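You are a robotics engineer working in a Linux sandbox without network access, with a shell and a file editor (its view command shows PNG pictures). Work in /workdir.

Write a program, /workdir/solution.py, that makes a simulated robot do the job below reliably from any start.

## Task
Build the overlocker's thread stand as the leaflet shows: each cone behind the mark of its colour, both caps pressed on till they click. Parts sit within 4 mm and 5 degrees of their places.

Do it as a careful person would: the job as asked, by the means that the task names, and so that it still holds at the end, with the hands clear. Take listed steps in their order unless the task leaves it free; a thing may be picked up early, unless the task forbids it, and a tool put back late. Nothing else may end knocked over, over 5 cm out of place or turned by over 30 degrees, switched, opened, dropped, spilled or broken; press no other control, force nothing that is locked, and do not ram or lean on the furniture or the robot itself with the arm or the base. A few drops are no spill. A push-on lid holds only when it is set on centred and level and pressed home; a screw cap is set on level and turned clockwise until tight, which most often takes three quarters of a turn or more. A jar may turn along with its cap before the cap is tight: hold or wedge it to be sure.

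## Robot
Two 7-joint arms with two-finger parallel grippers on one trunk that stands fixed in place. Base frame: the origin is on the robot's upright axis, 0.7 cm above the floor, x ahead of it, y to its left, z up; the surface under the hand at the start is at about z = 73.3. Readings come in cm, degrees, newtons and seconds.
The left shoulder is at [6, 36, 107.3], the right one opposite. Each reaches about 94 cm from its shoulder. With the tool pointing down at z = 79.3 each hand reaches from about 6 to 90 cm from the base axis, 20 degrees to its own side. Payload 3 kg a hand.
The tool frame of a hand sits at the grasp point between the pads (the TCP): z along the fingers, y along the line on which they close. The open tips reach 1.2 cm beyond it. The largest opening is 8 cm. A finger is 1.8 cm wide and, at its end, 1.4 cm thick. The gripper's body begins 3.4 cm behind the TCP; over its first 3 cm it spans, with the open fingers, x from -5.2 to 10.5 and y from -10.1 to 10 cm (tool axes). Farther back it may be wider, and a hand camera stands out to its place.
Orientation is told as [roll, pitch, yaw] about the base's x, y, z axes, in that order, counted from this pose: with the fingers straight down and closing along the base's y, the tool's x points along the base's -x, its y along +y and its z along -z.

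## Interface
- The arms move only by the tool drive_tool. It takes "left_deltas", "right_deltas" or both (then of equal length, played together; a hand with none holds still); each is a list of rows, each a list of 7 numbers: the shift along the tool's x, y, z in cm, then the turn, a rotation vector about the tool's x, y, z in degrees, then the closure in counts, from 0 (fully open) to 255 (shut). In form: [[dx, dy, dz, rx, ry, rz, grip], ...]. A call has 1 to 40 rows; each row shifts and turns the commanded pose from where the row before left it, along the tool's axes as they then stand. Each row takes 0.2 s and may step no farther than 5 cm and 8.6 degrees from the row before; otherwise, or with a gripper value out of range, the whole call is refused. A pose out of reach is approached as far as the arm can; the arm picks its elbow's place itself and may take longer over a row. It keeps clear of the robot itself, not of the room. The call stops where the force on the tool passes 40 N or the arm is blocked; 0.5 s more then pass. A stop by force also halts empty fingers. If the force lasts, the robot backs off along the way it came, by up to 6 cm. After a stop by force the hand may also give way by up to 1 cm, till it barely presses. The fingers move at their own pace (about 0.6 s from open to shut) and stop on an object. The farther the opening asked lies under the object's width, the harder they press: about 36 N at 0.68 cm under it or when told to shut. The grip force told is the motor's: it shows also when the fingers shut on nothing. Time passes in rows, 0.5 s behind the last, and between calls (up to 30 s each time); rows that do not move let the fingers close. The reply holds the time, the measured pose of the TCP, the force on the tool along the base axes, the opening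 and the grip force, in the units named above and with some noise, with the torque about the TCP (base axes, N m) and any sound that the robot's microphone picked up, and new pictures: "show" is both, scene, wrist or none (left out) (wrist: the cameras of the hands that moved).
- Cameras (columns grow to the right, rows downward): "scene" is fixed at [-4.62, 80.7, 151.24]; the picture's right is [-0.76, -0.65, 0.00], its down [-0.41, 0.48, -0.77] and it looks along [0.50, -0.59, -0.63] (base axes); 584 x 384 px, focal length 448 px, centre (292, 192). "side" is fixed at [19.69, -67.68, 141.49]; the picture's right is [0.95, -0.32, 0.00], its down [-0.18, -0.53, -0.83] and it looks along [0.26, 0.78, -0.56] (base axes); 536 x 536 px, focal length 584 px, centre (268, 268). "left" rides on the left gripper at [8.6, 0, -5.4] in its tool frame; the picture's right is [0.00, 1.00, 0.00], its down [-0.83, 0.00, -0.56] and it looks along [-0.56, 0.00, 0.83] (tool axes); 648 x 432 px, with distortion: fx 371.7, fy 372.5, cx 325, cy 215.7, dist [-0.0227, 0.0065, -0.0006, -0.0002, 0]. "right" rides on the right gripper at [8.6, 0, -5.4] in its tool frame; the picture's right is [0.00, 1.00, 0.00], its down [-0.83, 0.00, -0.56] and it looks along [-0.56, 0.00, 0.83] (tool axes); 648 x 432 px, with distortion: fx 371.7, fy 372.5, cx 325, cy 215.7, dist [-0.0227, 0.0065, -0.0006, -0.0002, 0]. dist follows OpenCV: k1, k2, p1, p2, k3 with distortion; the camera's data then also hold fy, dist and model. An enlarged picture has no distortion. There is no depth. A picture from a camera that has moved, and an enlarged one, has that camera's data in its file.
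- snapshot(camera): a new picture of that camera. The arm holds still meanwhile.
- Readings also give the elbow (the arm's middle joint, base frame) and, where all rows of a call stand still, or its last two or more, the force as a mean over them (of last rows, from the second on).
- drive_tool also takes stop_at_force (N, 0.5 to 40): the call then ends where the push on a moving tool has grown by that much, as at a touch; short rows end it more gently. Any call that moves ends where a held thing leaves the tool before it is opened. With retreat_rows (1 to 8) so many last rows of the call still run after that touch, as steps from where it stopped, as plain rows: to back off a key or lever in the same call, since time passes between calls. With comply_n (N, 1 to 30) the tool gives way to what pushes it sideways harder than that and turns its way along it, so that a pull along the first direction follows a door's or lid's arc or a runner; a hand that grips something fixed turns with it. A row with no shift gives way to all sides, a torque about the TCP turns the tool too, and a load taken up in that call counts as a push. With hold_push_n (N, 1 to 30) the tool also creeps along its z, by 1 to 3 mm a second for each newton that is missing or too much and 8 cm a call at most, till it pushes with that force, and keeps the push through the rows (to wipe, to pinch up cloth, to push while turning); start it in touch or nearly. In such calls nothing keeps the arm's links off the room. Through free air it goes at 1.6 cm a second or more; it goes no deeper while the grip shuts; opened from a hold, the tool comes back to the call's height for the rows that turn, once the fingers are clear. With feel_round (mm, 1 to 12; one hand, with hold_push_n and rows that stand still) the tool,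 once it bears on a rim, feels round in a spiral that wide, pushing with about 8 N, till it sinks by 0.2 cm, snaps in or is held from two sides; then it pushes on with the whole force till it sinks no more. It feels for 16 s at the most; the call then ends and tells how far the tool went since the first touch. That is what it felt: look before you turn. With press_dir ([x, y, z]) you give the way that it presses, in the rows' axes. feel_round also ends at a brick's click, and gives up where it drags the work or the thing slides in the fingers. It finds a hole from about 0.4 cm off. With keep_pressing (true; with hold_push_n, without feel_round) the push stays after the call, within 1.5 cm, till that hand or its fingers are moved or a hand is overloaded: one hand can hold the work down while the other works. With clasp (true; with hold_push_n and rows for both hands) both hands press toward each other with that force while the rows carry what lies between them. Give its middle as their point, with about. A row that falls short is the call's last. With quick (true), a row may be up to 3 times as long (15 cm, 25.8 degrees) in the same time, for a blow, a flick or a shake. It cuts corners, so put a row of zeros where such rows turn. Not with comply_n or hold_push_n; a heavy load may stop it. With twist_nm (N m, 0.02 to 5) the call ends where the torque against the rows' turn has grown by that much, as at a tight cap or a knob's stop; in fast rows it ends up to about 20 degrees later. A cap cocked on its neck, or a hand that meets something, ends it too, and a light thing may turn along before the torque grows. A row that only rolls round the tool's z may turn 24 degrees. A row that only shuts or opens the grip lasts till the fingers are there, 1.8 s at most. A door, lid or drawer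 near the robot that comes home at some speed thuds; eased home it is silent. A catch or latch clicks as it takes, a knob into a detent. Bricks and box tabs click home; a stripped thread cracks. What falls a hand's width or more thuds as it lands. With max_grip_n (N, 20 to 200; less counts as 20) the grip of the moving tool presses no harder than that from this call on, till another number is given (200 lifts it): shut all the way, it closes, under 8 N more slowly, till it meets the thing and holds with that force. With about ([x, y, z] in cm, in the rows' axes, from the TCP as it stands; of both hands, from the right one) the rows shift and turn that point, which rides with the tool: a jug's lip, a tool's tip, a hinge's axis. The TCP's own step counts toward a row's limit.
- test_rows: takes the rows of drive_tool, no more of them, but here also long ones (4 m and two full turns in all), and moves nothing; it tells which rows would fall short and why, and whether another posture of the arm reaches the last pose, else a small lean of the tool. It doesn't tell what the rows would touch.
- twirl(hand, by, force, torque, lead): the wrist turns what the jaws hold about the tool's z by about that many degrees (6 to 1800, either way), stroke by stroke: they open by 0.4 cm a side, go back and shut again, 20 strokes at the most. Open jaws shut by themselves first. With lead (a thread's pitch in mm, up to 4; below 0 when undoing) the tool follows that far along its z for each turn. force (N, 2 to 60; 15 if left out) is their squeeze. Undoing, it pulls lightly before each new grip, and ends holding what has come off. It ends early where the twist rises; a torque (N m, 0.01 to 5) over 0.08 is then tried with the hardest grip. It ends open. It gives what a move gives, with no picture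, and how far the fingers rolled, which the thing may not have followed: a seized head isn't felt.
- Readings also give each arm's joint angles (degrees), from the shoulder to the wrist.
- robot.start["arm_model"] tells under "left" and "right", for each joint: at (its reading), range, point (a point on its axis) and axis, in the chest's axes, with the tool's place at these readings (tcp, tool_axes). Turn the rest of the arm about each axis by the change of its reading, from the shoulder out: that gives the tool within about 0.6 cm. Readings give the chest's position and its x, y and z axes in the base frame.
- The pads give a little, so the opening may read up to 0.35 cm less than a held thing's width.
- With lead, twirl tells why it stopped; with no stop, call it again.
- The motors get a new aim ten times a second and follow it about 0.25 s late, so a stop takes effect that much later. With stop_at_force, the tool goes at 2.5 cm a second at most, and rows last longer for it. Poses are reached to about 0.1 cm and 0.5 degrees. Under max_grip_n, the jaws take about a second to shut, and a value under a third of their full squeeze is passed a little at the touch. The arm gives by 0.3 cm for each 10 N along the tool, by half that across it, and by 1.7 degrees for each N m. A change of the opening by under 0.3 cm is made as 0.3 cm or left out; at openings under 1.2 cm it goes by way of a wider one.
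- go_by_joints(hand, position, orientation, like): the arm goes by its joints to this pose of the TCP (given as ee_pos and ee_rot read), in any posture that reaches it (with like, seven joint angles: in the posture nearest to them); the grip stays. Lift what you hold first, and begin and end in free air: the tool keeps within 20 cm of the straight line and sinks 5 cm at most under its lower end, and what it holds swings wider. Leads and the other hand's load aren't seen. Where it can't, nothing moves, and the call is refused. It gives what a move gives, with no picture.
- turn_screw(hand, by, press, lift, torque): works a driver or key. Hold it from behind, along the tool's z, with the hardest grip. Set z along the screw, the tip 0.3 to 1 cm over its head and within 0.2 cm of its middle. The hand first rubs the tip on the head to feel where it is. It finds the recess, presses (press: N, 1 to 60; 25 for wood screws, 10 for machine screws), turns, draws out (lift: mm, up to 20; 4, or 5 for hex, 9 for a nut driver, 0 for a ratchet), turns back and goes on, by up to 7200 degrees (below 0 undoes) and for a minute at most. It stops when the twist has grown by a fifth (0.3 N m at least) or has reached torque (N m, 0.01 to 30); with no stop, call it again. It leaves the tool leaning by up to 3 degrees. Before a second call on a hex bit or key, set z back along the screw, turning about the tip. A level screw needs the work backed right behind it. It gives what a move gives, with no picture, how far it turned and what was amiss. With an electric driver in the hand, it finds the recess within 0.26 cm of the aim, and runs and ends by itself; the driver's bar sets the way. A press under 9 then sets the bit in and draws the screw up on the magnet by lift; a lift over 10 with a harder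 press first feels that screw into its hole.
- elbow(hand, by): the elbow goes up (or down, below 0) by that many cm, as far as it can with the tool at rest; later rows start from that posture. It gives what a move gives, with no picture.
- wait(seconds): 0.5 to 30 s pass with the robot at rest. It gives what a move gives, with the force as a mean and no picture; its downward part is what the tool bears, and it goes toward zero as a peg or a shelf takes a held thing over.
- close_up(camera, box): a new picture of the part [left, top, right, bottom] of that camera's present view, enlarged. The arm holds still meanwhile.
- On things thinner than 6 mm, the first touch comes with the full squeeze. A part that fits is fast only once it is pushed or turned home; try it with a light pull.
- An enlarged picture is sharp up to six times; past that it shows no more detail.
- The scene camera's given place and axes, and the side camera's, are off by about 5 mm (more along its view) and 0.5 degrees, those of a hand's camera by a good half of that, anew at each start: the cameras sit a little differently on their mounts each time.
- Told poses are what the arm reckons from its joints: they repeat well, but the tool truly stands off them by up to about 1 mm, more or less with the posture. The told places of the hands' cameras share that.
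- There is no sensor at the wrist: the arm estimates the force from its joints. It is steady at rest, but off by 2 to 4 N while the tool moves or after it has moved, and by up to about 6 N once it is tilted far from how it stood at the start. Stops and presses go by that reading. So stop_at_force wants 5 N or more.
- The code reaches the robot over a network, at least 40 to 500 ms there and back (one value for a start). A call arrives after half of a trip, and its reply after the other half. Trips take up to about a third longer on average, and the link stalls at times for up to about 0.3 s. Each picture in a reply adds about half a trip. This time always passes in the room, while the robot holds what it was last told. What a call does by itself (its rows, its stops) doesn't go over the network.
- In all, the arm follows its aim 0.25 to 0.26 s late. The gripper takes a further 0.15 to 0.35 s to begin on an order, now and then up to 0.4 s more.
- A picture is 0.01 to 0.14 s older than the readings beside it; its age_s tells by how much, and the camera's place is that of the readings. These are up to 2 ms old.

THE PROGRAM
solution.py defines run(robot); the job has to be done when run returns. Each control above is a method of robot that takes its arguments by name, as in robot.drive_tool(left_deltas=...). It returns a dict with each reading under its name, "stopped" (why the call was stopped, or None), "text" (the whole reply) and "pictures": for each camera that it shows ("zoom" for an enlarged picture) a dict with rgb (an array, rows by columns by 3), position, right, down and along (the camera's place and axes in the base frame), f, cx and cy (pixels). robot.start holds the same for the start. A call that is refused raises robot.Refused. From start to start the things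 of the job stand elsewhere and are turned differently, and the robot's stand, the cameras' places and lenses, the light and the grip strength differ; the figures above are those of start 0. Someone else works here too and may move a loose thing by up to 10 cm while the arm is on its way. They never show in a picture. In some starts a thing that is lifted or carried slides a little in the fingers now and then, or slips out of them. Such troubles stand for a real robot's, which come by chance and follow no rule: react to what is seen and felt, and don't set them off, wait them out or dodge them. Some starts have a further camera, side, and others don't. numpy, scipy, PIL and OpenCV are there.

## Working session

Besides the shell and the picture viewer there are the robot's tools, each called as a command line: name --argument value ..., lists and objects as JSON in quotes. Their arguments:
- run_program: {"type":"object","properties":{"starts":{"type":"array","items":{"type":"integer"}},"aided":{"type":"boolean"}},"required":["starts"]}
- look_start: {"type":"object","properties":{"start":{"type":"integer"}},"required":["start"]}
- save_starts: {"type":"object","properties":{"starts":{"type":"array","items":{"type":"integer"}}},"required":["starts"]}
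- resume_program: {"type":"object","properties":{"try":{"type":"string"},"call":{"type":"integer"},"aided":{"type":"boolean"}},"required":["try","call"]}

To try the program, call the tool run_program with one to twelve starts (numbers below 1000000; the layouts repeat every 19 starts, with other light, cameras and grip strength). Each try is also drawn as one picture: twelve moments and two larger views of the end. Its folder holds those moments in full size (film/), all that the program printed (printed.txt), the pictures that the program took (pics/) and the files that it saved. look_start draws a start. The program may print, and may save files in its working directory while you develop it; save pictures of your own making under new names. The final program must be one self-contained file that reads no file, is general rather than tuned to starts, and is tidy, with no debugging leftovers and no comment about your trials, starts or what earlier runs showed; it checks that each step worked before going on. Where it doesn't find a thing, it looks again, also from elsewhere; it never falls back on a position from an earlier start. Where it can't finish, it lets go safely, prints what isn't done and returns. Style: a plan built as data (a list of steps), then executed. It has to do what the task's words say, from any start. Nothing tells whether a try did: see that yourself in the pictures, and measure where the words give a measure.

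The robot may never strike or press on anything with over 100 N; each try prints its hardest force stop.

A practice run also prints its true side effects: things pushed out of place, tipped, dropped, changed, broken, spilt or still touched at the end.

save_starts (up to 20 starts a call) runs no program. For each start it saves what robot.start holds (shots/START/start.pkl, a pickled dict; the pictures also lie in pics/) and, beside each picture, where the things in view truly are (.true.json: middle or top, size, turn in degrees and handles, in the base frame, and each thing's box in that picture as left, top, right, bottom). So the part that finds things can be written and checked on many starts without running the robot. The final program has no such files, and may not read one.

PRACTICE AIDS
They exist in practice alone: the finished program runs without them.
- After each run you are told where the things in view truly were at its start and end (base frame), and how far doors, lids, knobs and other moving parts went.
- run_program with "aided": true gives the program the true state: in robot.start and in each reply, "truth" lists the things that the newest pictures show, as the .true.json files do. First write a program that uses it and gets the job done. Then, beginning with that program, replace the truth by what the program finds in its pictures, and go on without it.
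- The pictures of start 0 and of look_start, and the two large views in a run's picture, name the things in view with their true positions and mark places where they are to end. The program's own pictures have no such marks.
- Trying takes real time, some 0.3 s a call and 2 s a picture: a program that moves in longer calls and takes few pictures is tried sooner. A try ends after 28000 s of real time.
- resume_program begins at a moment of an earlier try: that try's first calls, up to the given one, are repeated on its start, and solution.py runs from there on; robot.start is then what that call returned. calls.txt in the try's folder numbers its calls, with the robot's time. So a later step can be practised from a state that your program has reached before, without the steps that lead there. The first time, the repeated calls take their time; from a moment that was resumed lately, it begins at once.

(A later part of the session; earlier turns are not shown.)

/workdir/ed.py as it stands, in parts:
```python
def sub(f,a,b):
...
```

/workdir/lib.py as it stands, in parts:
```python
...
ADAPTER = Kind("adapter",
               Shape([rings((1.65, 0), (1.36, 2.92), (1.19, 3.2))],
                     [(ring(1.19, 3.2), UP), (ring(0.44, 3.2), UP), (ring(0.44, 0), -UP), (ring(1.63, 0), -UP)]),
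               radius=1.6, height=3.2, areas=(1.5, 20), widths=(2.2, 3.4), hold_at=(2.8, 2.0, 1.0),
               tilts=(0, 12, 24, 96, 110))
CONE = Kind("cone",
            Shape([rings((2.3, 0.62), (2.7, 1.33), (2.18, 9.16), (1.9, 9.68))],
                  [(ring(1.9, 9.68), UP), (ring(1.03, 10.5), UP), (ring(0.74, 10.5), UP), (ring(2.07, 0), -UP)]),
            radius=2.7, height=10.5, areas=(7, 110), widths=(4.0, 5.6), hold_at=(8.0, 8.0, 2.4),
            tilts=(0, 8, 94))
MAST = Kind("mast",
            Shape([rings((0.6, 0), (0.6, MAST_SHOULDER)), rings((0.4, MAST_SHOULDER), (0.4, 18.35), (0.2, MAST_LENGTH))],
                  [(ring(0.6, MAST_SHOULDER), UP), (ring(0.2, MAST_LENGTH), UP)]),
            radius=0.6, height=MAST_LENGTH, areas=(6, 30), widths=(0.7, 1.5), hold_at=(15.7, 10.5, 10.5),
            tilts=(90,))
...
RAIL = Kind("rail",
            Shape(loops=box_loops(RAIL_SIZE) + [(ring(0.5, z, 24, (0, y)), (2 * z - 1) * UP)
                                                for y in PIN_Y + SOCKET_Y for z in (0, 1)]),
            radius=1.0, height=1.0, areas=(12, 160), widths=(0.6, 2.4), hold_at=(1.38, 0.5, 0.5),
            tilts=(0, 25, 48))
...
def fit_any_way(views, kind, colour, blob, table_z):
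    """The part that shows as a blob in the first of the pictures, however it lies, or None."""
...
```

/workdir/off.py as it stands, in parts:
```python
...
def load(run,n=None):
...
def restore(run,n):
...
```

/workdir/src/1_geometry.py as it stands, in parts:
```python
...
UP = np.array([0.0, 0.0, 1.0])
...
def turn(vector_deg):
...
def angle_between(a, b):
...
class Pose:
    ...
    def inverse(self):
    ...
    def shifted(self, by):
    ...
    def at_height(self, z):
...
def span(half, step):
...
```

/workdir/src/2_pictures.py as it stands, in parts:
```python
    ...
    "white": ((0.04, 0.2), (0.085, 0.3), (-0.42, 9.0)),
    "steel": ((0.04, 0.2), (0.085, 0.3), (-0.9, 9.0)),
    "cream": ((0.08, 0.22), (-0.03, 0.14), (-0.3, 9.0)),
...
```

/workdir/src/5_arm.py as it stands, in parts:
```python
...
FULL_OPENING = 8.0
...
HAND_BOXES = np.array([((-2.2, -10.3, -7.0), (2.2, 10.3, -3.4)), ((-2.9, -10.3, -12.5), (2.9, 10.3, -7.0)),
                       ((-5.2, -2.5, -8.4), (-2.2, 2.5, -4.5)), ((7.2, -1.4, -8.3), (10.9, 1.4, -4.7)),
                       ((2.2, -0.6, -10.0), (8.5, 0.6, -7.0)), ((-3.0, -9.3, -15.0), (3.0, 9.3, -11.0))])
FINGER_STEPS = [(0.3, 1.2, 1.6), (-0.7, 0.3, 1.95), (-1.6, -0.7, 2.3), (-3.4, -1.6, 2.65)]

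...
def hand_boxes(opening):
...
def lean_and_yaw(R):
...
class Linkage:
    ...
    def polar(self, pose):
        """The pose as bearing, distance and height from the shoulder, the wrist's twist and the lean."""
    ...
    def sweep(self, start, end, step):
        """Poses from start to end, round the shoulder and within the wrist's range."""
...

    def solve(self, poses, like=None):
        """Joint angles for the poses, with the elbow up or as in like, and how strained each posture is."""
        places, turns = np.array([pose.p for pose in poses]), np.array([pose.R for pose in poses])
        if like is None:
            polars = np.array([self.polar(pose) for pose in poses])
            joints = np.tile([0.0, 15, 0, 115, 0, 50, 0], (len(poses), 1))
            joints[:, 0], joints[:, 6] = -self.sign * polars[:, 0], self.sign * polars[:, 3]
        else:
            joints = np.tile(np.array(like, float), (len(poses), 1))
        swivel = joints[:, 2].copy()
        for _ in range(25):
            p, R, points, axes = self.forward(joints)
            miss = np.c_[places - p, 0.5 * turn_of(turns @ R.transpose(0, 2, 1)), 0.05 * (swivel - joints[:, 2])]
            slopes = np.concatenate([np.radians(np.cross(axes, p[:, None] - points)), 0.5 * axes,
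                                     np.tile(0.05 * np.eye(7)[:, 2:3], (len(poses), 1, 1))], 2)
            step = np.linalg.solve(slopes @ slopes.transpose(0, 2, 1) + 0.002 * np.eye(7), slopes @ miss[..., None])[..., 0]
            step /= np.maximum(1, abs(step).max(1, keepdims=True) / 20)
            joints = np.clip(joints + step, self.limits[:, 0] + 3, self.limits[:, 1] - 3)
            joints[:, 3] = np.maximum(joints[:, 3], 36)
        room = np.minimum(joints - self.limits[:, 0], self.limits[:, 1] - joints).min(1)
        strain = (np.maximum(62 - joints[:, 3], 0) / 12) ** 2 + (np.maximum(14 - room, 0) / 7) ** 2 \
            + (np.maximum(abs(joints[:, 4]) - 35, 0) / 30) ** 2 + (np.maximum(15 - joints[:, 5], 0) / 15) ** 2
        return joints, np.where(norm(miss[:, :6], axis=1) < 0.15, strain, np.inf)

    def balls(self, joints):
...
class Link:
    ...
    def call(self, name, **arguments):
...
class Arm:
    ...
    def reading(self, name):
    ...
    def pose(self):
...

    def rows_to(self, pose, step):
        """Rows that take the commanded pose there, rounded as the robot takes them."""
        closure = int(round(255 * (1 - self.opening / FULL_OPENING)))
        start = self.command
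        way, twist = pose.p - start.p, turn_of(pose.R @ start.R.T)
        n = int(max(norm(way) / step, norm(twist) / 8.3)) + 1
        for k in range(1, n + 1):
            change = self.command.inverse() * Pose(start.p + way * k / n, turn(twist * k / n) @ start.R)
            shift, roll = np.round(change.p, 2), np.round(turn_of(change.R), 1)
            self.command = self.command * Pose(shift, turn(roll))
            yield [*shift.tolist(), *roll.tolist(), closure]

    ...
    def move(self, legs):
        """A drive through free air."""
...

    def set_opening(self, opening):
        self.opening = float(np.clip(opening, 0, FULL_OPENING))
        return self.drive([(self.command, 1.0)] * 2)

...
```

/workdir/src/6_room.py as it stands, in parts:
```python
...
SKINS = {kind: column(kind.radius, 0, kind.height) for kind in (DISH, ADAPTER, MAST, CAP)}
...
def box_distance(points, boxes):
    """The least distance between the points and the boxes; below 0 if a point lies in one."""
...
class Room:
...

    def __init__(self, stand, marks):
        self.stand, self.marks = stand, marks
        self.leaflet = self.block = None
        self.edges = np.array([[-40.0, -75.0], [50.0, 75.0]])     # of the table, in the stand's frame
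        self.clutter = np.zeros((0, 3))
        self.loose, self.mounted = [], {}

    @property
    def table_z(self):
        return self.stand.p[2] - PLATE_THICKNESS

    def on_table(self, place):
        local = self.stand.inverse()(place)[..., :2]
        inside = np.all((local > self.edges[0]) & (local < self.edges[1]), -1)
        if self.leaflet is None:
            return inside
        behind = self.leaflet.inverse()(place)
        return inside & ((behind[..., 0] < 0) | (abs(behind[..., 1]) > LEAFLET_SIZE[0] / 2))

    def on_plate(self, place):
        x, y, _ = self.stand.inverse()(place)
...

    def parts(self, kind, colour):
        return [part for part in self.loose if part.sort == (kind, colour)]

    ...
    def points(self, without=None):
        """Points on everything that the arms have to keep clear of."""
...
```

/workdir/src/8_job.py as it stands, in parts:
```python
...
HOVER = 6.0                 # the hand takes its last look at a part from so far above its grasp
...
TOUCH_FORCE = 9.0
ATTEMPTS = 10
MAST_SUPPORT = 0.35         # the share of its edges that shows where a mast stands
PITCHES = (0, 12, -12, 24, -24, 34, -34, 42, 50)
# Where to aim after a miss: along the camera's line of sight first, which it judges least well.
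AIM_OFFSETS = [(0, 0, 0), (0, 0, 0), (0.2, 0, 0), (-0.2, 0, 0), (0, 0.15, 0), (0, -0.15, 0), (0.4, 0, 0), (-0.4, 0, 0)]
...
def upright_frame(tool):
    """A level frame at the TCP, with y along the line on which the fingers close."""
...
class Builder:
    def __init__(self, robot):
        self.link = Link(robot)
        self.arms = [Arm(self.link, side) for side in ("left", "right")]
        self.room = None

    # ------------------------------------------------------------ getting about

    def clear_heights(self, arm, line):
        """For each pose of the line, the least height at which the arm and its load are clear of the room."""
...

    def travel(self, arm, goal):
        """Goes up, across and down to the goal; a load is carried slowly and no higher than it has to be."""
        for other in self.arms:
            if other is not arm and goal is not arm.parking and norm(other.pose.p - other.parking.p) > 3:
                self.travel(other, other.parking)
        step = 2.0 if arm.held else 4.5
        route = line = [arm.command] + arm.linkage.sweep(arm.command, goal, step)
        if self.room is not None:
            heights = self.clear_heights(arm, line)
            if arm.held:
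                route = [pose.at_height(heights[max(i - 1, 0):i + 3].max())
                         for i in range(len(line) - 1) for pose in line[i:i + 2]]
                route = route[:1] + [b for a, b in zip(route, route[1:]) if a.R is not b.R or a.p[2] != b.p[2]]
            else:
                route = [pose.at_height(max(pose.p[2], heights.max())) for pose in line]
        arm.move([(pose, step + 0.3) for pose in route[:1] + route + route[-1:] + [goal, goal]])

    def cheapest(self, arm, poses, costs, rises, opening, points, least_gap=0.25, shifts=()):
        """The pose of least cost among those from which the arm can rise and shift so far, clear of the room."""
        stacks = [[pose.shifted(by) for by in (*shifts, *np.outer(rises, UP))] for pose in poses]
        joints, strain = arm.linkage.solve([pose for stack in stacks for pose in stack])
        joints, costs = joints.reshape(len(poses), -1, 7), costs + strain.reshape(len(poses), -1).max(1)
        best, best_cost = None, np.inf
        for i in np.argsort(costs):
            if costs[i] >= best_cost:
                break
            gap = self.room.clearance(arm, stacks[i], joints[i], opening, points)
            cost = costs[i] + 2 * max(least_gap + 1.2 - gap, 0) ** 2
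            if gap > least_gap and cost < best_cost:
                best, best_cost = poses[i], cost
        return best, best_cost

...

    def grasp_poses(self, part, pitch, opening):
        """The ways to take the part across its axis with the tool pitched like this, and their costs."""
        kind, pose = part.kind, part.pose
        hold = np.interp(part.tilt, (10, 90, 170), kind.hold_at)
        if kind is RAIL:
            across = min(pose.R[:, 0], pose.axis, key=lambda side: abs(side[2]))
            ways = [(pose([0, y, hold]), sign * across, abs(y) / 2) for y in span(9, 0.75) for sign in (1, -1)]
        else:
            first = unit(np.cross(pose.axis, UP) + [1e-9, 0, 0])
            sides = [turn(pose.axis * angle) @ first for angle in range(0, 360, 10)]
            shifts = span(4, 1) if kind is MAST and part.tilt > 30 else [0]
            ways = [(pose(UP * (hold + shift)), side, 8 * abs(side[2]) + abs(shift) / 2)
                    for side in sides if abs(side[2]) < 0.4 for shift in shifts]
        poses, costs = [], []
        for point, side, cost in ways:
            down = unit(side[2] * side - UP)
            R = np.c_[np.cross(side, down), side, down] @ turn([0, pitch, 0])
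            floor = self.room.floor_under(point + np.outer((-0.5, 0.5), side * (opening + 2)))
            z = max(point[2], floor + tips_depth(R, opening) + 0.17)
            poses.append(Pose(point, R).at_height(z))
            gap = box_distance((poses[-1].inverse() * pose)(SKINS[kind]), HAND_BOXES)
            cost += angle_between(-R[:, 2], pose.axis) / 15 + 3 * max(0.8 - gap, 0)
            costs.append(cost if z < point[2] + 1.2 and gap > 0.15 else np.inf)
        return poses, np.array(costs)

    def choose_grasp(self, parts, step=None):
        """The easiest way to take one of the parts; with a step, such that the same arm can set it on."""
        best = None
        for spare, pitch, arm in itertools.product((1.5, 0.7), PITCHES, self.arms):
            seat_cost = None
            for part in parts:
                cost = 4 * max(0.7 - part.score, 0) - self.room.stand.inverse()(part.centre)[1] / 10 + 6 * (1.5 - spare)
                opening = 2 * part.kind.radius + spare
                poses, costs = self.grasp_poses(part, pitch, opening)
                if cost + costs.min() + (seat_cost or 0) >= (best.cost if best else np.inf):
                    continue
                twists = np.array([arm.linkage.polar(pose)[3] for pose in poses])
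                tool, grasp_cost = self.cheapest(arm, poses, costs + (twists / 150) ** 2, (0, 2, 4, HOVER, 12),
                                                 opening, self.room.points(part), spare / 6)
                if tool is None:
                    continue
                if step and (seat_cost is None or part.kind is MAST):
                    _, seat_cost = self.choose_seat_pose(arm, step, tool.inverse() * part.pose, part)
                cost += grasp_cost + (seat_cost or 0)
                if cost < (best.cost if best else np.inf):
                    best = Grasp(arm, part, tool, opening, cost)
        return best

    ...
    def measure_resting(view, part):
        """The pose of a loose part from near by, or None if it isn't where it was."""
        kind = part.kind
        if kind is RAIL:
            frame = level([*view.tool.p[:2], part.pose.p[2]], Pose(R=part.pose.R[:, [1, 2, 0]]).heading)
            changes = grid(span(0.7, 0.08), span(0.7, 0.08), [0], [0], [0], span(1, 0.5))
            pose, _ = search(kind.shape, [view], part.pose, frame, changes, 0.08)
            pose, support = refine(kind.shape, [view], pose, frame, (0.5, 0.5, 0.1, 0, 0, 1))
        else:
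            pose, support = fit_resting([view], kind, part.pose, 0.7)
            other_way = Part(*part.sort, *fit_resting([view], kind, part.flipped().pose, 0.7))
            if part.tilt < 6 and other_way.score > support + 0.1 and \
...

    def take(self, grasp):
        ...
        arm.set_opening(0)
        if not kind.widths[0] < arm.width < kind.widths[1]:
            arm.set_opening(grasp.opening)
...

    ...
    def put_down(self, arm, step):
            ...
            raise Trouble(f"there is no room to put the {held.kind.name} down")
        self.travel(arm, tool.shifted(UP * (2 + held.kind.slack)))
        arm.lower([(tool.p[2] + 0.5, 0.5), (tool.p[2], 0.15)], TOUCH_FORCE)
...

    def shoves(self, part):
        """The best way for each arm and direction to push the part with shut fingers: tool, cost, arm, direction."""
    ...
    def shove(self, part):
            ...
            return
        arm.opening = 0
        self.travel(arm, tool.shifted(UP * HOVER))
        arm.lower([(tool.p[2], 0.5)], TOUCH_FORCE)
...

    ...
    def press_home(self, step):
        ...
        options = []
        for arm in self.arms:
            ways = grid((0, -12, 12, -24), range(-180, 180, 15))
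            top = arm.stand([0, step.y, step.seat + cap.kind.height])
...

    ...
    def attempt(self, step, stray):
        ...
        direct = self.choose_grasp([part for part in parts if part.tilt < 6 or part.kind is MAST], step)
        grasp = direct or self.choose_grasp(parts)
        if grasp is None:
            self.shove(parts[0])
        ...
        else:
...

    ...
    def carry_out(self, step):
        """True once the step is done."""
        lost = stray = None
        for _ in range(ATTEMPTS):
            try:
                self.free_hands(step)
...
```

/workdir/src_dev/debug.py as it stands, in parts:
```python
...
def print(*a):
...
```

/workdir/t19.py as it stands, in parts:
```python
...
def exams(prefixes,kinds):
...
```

```bash
cd /workdir && cp -r src old/v3 && cat > e1.py <<'E'
from ed import sub
sub('src/2_pictures.py','"steel": ((0.04, 0.2),','"steel": ((0.075, 0.2),')
sub('src/1_geometry.py','''    @property
    def axis(self):''','''    def is_like(self, other):
        return norm(self.p - other.p) < 4 and norm(self.R - other.R) < 0.6

    @property
    def axis(self):''')
A='src/5_arm.py'
sub(A,'''FINGER_STEPS = [''','''PARKED_JOINTS = [-27, -27, -25, 136, -12, 70, -20]
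FINGER_STEPS = [''')
sub(A,'''        return joints, np.where(norm(miss[:, :6], axis=1) < 0.15, strain, np.inf)
''','''        other_shoulder = norm((np.stack([p, points[:, 4]]) - self.shoulder * [1, -1, 1])[..., :2], axis=2).min(0)
        reached = (norm(miss[:, :6], axis=1) < 0.15) & (other_shoulder > 29) & (norm(points[:, 4, :2], axis=1) > 24)
        return joints, np.where(reached, strain, np.inf)
''')
sub(A,'''    def solve(self, poses, like=None):
        """Joint angles for the poses, with the elbow up or as in like, and how strained each posture is."""
        places, turns = np.array([pose.p for pose in poses]), np.array([pose.R for pose in poses])
        if like is None:
            polars = np.array([self.polar(pose) for pose in poses])
            joints = np.tile([0.0, 15, 0, 115, 0, 50, 0], (len(poses), 1))
            joints[:, 0], joints[:, 6] = -self.sign * polars[:, 0], self.sign * polars[:, 3]
        else:
            joints = np.tile(np.array(like, float), (len(poses), 1))
        swivel = joints[:, 2].copy()
''','''    def solve(self, poses):
        """Joint angles for the poses, with the elbow up, and how strained each posture is."""
        places, turns = np.array([pose.p for pose in poses]), np.array([pose.R for pose in poses])
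        polars = np.array([self.polar(pose) for pose in poses])
        joints = np.tile([0.0, 15, 0, 115, 0, 50, 0], (len(poses), 1))
        joints[:, 0], joints[:, 6] = -self.sign * polars[:, 0], self.sign * polars[:, 3]
''')
sub(A,'0.05 * (swivel - joints[:, 2])]','-0.05 * joints[:, 2]]')
sub(A,'''    def rows_to(self''','''    @property
    def swivel(self):
        """How far the elbow has swung aside."""
        return self.reading("joint angles")[2]

    def rows_to(self''')
sub(A,'''    def set_opening(self''','''    def raise_elbow(self):
        """Brings the parked arm back into its usual posture."""
        with suppress(Trouble):
            self.link.call("go_by_joints", hand=self.side, position=list(self.reading("ee_pos")),
                           orientation=list(self.reading("ee_rot")), like=PARKED_JOINTS)
        self.command = self.pose

    def set_opening(self''')
R='src/6_room.py'
sub(R,'''    def parts(self, kind''','''    def round_the_front(self, line):
        """The line of poses, bent so that it passes in front of the stand."""
        x, y, _ = self.stand.inverse()([pose.p for pose in line]).T
        limits = np.maximum(np.maximum(x[0] - abs(y - y[0]), x[-1] - abs(y - y[-1])), -12)
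        return [pose.shifted(self.stand.R[:, 0] * by) for pose, by in zip(line, np.minimum(limits - x, 0))]

    def parts(self, kind''')
J='src/8_job.py'
sub(J,'ATTEMPTS = 10','ATTEMPTS = 14')
sub(J,'''        self.room = None

''','''        self.room = None
        self.tried = []         # the tool's poses that have been used in the present step

''')
sub(J,'''    def travel(self, arm, goal):
        """Goes up, across and down to the goal; a load is carried slowly and no higher than it has to be."""
        for other in self.arms:
            if other is not arm and goal is not arm.parking and norm(other.pose.p - other.parking.p) > 3:
                self.travel(other, other.parking)
        step = 2.0 if arm.held else 4.5
        route = line = [arm.command] + arm.linkage.sweep(arm.command, goal, step)
        if self.room is not None:
            heights = self.clear_heights(arm, line)
            if arm.held:
                route = [pose.at_height(heights[max(i - 1, 0):i + 3].max())
                         for i in range(len(line) - 1) for pose in line[i:i + 2]]
                route = route[:1] + [b for a, b in zip(route, route[1:]) if a.R is not b.R or a.p[2] != b.p[2]]
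            else:
                route = [pose.at_height(max(pose.p[2], heights.max())) for pose in line]
        arm.move([(pose, step + 0.3) for pose in route[:1] + route + route[-1:] + [goal, goal]])
''','''    def cross_to(self, arm, goal):
        """Goes up, across and down to the goal; a load is carried slowly and no higher than it has to be."""
        step = 2.0 if arm.held else 4.5
        route = line = [arm.command] + arm.linkage.sweep(arm.command, goal, step)
        if arm.held:
            line = line if arm.held.kind is RAIL else self.room.round_the_front(line)
            heights = self.clear_heights(arm, line)
            route = [pose.at_height(heights[max(i - 1, 0):i + 3].max())
                     for i in range(len(line) - 1) for pose in line[i:i + 2]]
            route = route[:1] + [b for a, b in zip(route, route[1:]) if a.R is not b.R or a.p[2] != b.p[2]]
        elif self.room is not None:
            height = self.clear_heights(arm, line).max()
            route = [pose.at_height(max(pose.p[2], height)) for pose in line]
        arm.move([(pose, step + 0.3) for pose in route[:1] + route + route[-1:] + [goal, goal]])

    def park(self, arm):
        if norm(arm.pose.p - arm.parking.p) > 3:
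            self.cross_to(arm, arm.parking)
            if abs(arm.swivel - PARKED_JOINTS[2]) > 25:
                arm.raise_elbow()

    def travel(self, arm, goal):
        """Goes to the goal with the other arm out of the way, and by way of a rest if the elbow has drifted."""
        self.park(next(other for other in self.arms if other is not arm))
        if abs(arm.swivel) > 50 and not arm.held:
            self.park(arm)
        self.cross_to(arm, goal)
''')
sub(J,'''        best, best_cost = None, np.inf
        for i in np.argsort(costs):''','''        costs += [2 * sum(map(pose.is_like, self.tried)) for pose in poses]
        best, best_cost = None, np.inf
        for i in np.argsort(costs):''')
sub(J,'''                for arm in self.arms:
                    self.travel(arm, arm.parking)''','''                for arm in self.arms:
                    self.park(arm)''')
sub(J,'''        kind = part.kind
        self.travel(arm, grasp.tool.shifted(UP * HOVER))''','''        kind = part.kind
        self.tried.append(grasp.tool)
        self.travel(arm, grasp.tool.shifted(UP * HOVER))''')
sub(J,'''        self.travel(arm, tool.shifted(UP * (2 + held.kind.slack)))''','''        self.tried.append(tool)
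        self.travel(arm, tool.shifted(UP * (2 + held.kind.slack)))''')
sub(J,'''        arm.opening = 0
        self.travel(arm, tool.shifted(UP * HOVER))''','''        self.tried.append(tool)
        arm.opening = 0
        self.travel(arm, tool.shifted(UP * HOVER))''')
sub(J,'''        lost = stray = None
''','''        lost = stray = None
        self.tried = []
''')
sub(J,'''    def grasp_poses(self, part, pitch, opening):
        """The ways to take the part across its axis with the tool pitched like this, and their costs."""''','''    def grasp_poses(self, part, pitch, opening, skew):
        """The ways to take the part across its axis, or askew by so much, with this pitch, and their costs."""''')
sub(J,'''            shifts = span(4, 1) if kind is MAST and part.tilt > 30 else [0]
            ways = [(pose(UP * (hold + shift)), side, 8 * abs(side[2]) + abs(shift) / 2)
                    for side in sides if abs(side[2]) < 0.4 for shift in shifts]
''','''            holds = np.r_[hold, np.arange(3.5, kind.height - 3, 1.5)] if 30 < part.tilt < 150 else [hold]
            ways = [(pose(UP * at), turn(UP * skew) @ side, 8 * abs(side[2]) + abs(at - hold) / 2 + abs(skew) / 10)
                    for side in sides if abs(side[2]) < 0.4 for at in holds]
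''')
sub(J,'''            gap = box_distance((poses[-1].inverse() * pose)(SKINS[kind]), HAND_BOXES)
            cost += angle_between(-R[:, 2], pose.axis) / 15 + 3 * max(0.8 - gap, 0)
            costs.append(cost if z < point[2] + 1.2 and gap > 0.15 else np.inf)''','''            skin = (poses[-1].inverse() * pose)(SKINS[kind])
            cost += angle_between(-R[:, 2], pose.axis) / 15 + 3 * max(0.8 - box_distance(skin, HAND_BOXES), 0)
            costs.append(cost if z < point[2] + 1.2 and box_distance(skin, hand_boxes(opening)) > 0.15 else np.inf)''')
sub(J,'''    def choose_grasp(self, parts, step=None):''','''    def choose_grasp(self, parts, step=None, fits=SQUARE_FITS):''')
sub(J,'''for spare, pitch, arm in itertools.product((1.5, 0.7), PITCHES, self.arms):''','''for (spare, skew), pitch, arm in itertools.product(fits, PITCHES, self.arms):''')
sub(J,'''/ 10 + 6 * (1.5 - spare)''','''/ 10 + 5 * (spare < 1)''')
sub(J,'self.grasp_poses(part, pitch, opening)','self.grasp_poses(part, pitch, opening, skew)')
sub(J,'self.room.points(part), spare / 6)','self.room.points(part), min(spare / 6, 0.25))')
sub(J,'''# Where to aim after''','''# How much wider than a part the fingers open, and how far askew of it they close.
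SQUARE_FITS = ((1.5, 0), (0.7, 0))
SKEW_FITS = ((2.6, 25), (2.6, -25), (3.2, 45), (3.2, -45), (2.0, 90))
# Where to aim after''')
sub(J,'opening = 2 * part.kind.radius + spare','opening = min(2 * part.kind.radius + spare, FULL_OPENING)')
sub(J,'''grasp = direct or self.choose_grasp(parts)
''','''grasp = direct or self.choose_grasp(parts) or self.choose_grasp(parts, fits=SKEW_FITS)
''')
sub(J,'if not kind.widths[0] < arm.width < kind.widths[1]:','if not kind.widths[0] < arm.width < grasp.opening - 0.4:')
E
python3 e1.py && ./build.py && cat > t28.py <<'E'
from off import *
import time,sys
for r,n,kind in ((58,156,ADAPTER),(59,423,MAST),(60,375,CONE),(60,383,CONE),(61,338,CONE),(62,822,MAST)):
    run=f'012_start{r}'
    from t19 import exams
    e=[x for x in exams([run],[kind.name]) if x[3][0]==n][0]
    b=restore(run,n); S=b.room.stand; views=[load(run,k) for k in e[3]]
    p=fit_any_way(views,kind,e[2],e[4],b.room.table_z)
    if not p: print(r,'no fit'); continue
    b.room.loose.append(p); print(r,p.kind.name,S.inverse()(p.centre),p.pose.axis@S.R,round(p.score,2))
    for fits in (SQUARE_FITS,SKEW_FITS):
        t=time.time(); g=b.choose_grasp([p],fits=fits)
        print('  ',g and (g.arm.side,round(g.cost,1),g.opening,p.pose.inverse()(g.tool.p),lean_and_yaw(g.tool.R)[0]@upright_frame(g.tool).R,round(lean_and_yaw(g.tool.R)[1]-S.heading),round(angle_between(g.tool.R[:,1],p.pose.axis))),f'{time.time()-t:.0f}s')
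    t=time.time()
    for tool,cost,arm,way in sorted(b.shoves(p),key=lambda o:o[1])[:4]:
        if tool: print('   shove',arm.side,way@S.R,round(cost,1),S.inverse()(tool.p),lean_and_yaw(tool.R)[0]@upright_frame(tool).R,round(lean_and_yaw(tool.R)[1]-S.heading))
    print(f'   {time.time()-t:.0f}s')
E
python3 t28.py
```

```text
58 adapter [ 5.32 -1.37  0.03] [-0.07  0.99 -0.09] 0.96
   None 0s
   ('right', np.float64(17.6), 5.2, array([0.  , 0.  , 1.94]), array([0., 0., 0.]), 4, 5) 1s
   4s
59 mast [ 9.76 -7.27 -0.67] [-0.07  1.    0.04] 0.79
   None 8s
   None 15s
   4s
60 cone [12.94  9.68  0.8 ] [ 0.33 -0.94 -0.05] 0.72
   None 3s
   None 7s
   3s
60 cone [12.96  9.68  0.75] [ 0.32 -0.95 -0.04] 0.75
   None 4s
   None 7s
   3s
61 cone [10.41 -0.56  3.1 ] [ 0.88  0.46 -0.13] 0.78
   ('left', np.float64(11.2), 6.9, array([-0. , -0. ,  3.5]), array([-10.21,  23.75,   0.  ]), 27, 90) 3s
   ('left', np.float64(11.8), 8.0, array([-0. , -0. ,  3.5]), array([ 0., 24.,  0.]), 3, 65) 5s
   3s
62 mast [ 0.41 -0.38  0.54] [ 0.99 -0.13  0.  ] 0.55
   None 7s
   None 13s
   shove right [0.92 0.38 0.  ] 5.9 [-10.12  -4.04   1.67] [-0. 55.  0.] 150
   shove right [ 0.92 -0.38  0.  ] 6.1 [-10.81   4.     1.77] [-0. 40.  0.] 180
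   shove left [ 0.92 -0.38  0.  ] 9.9 [-10.72   3.68   1.77] [-0. 40.  0.] -150
   9s
```

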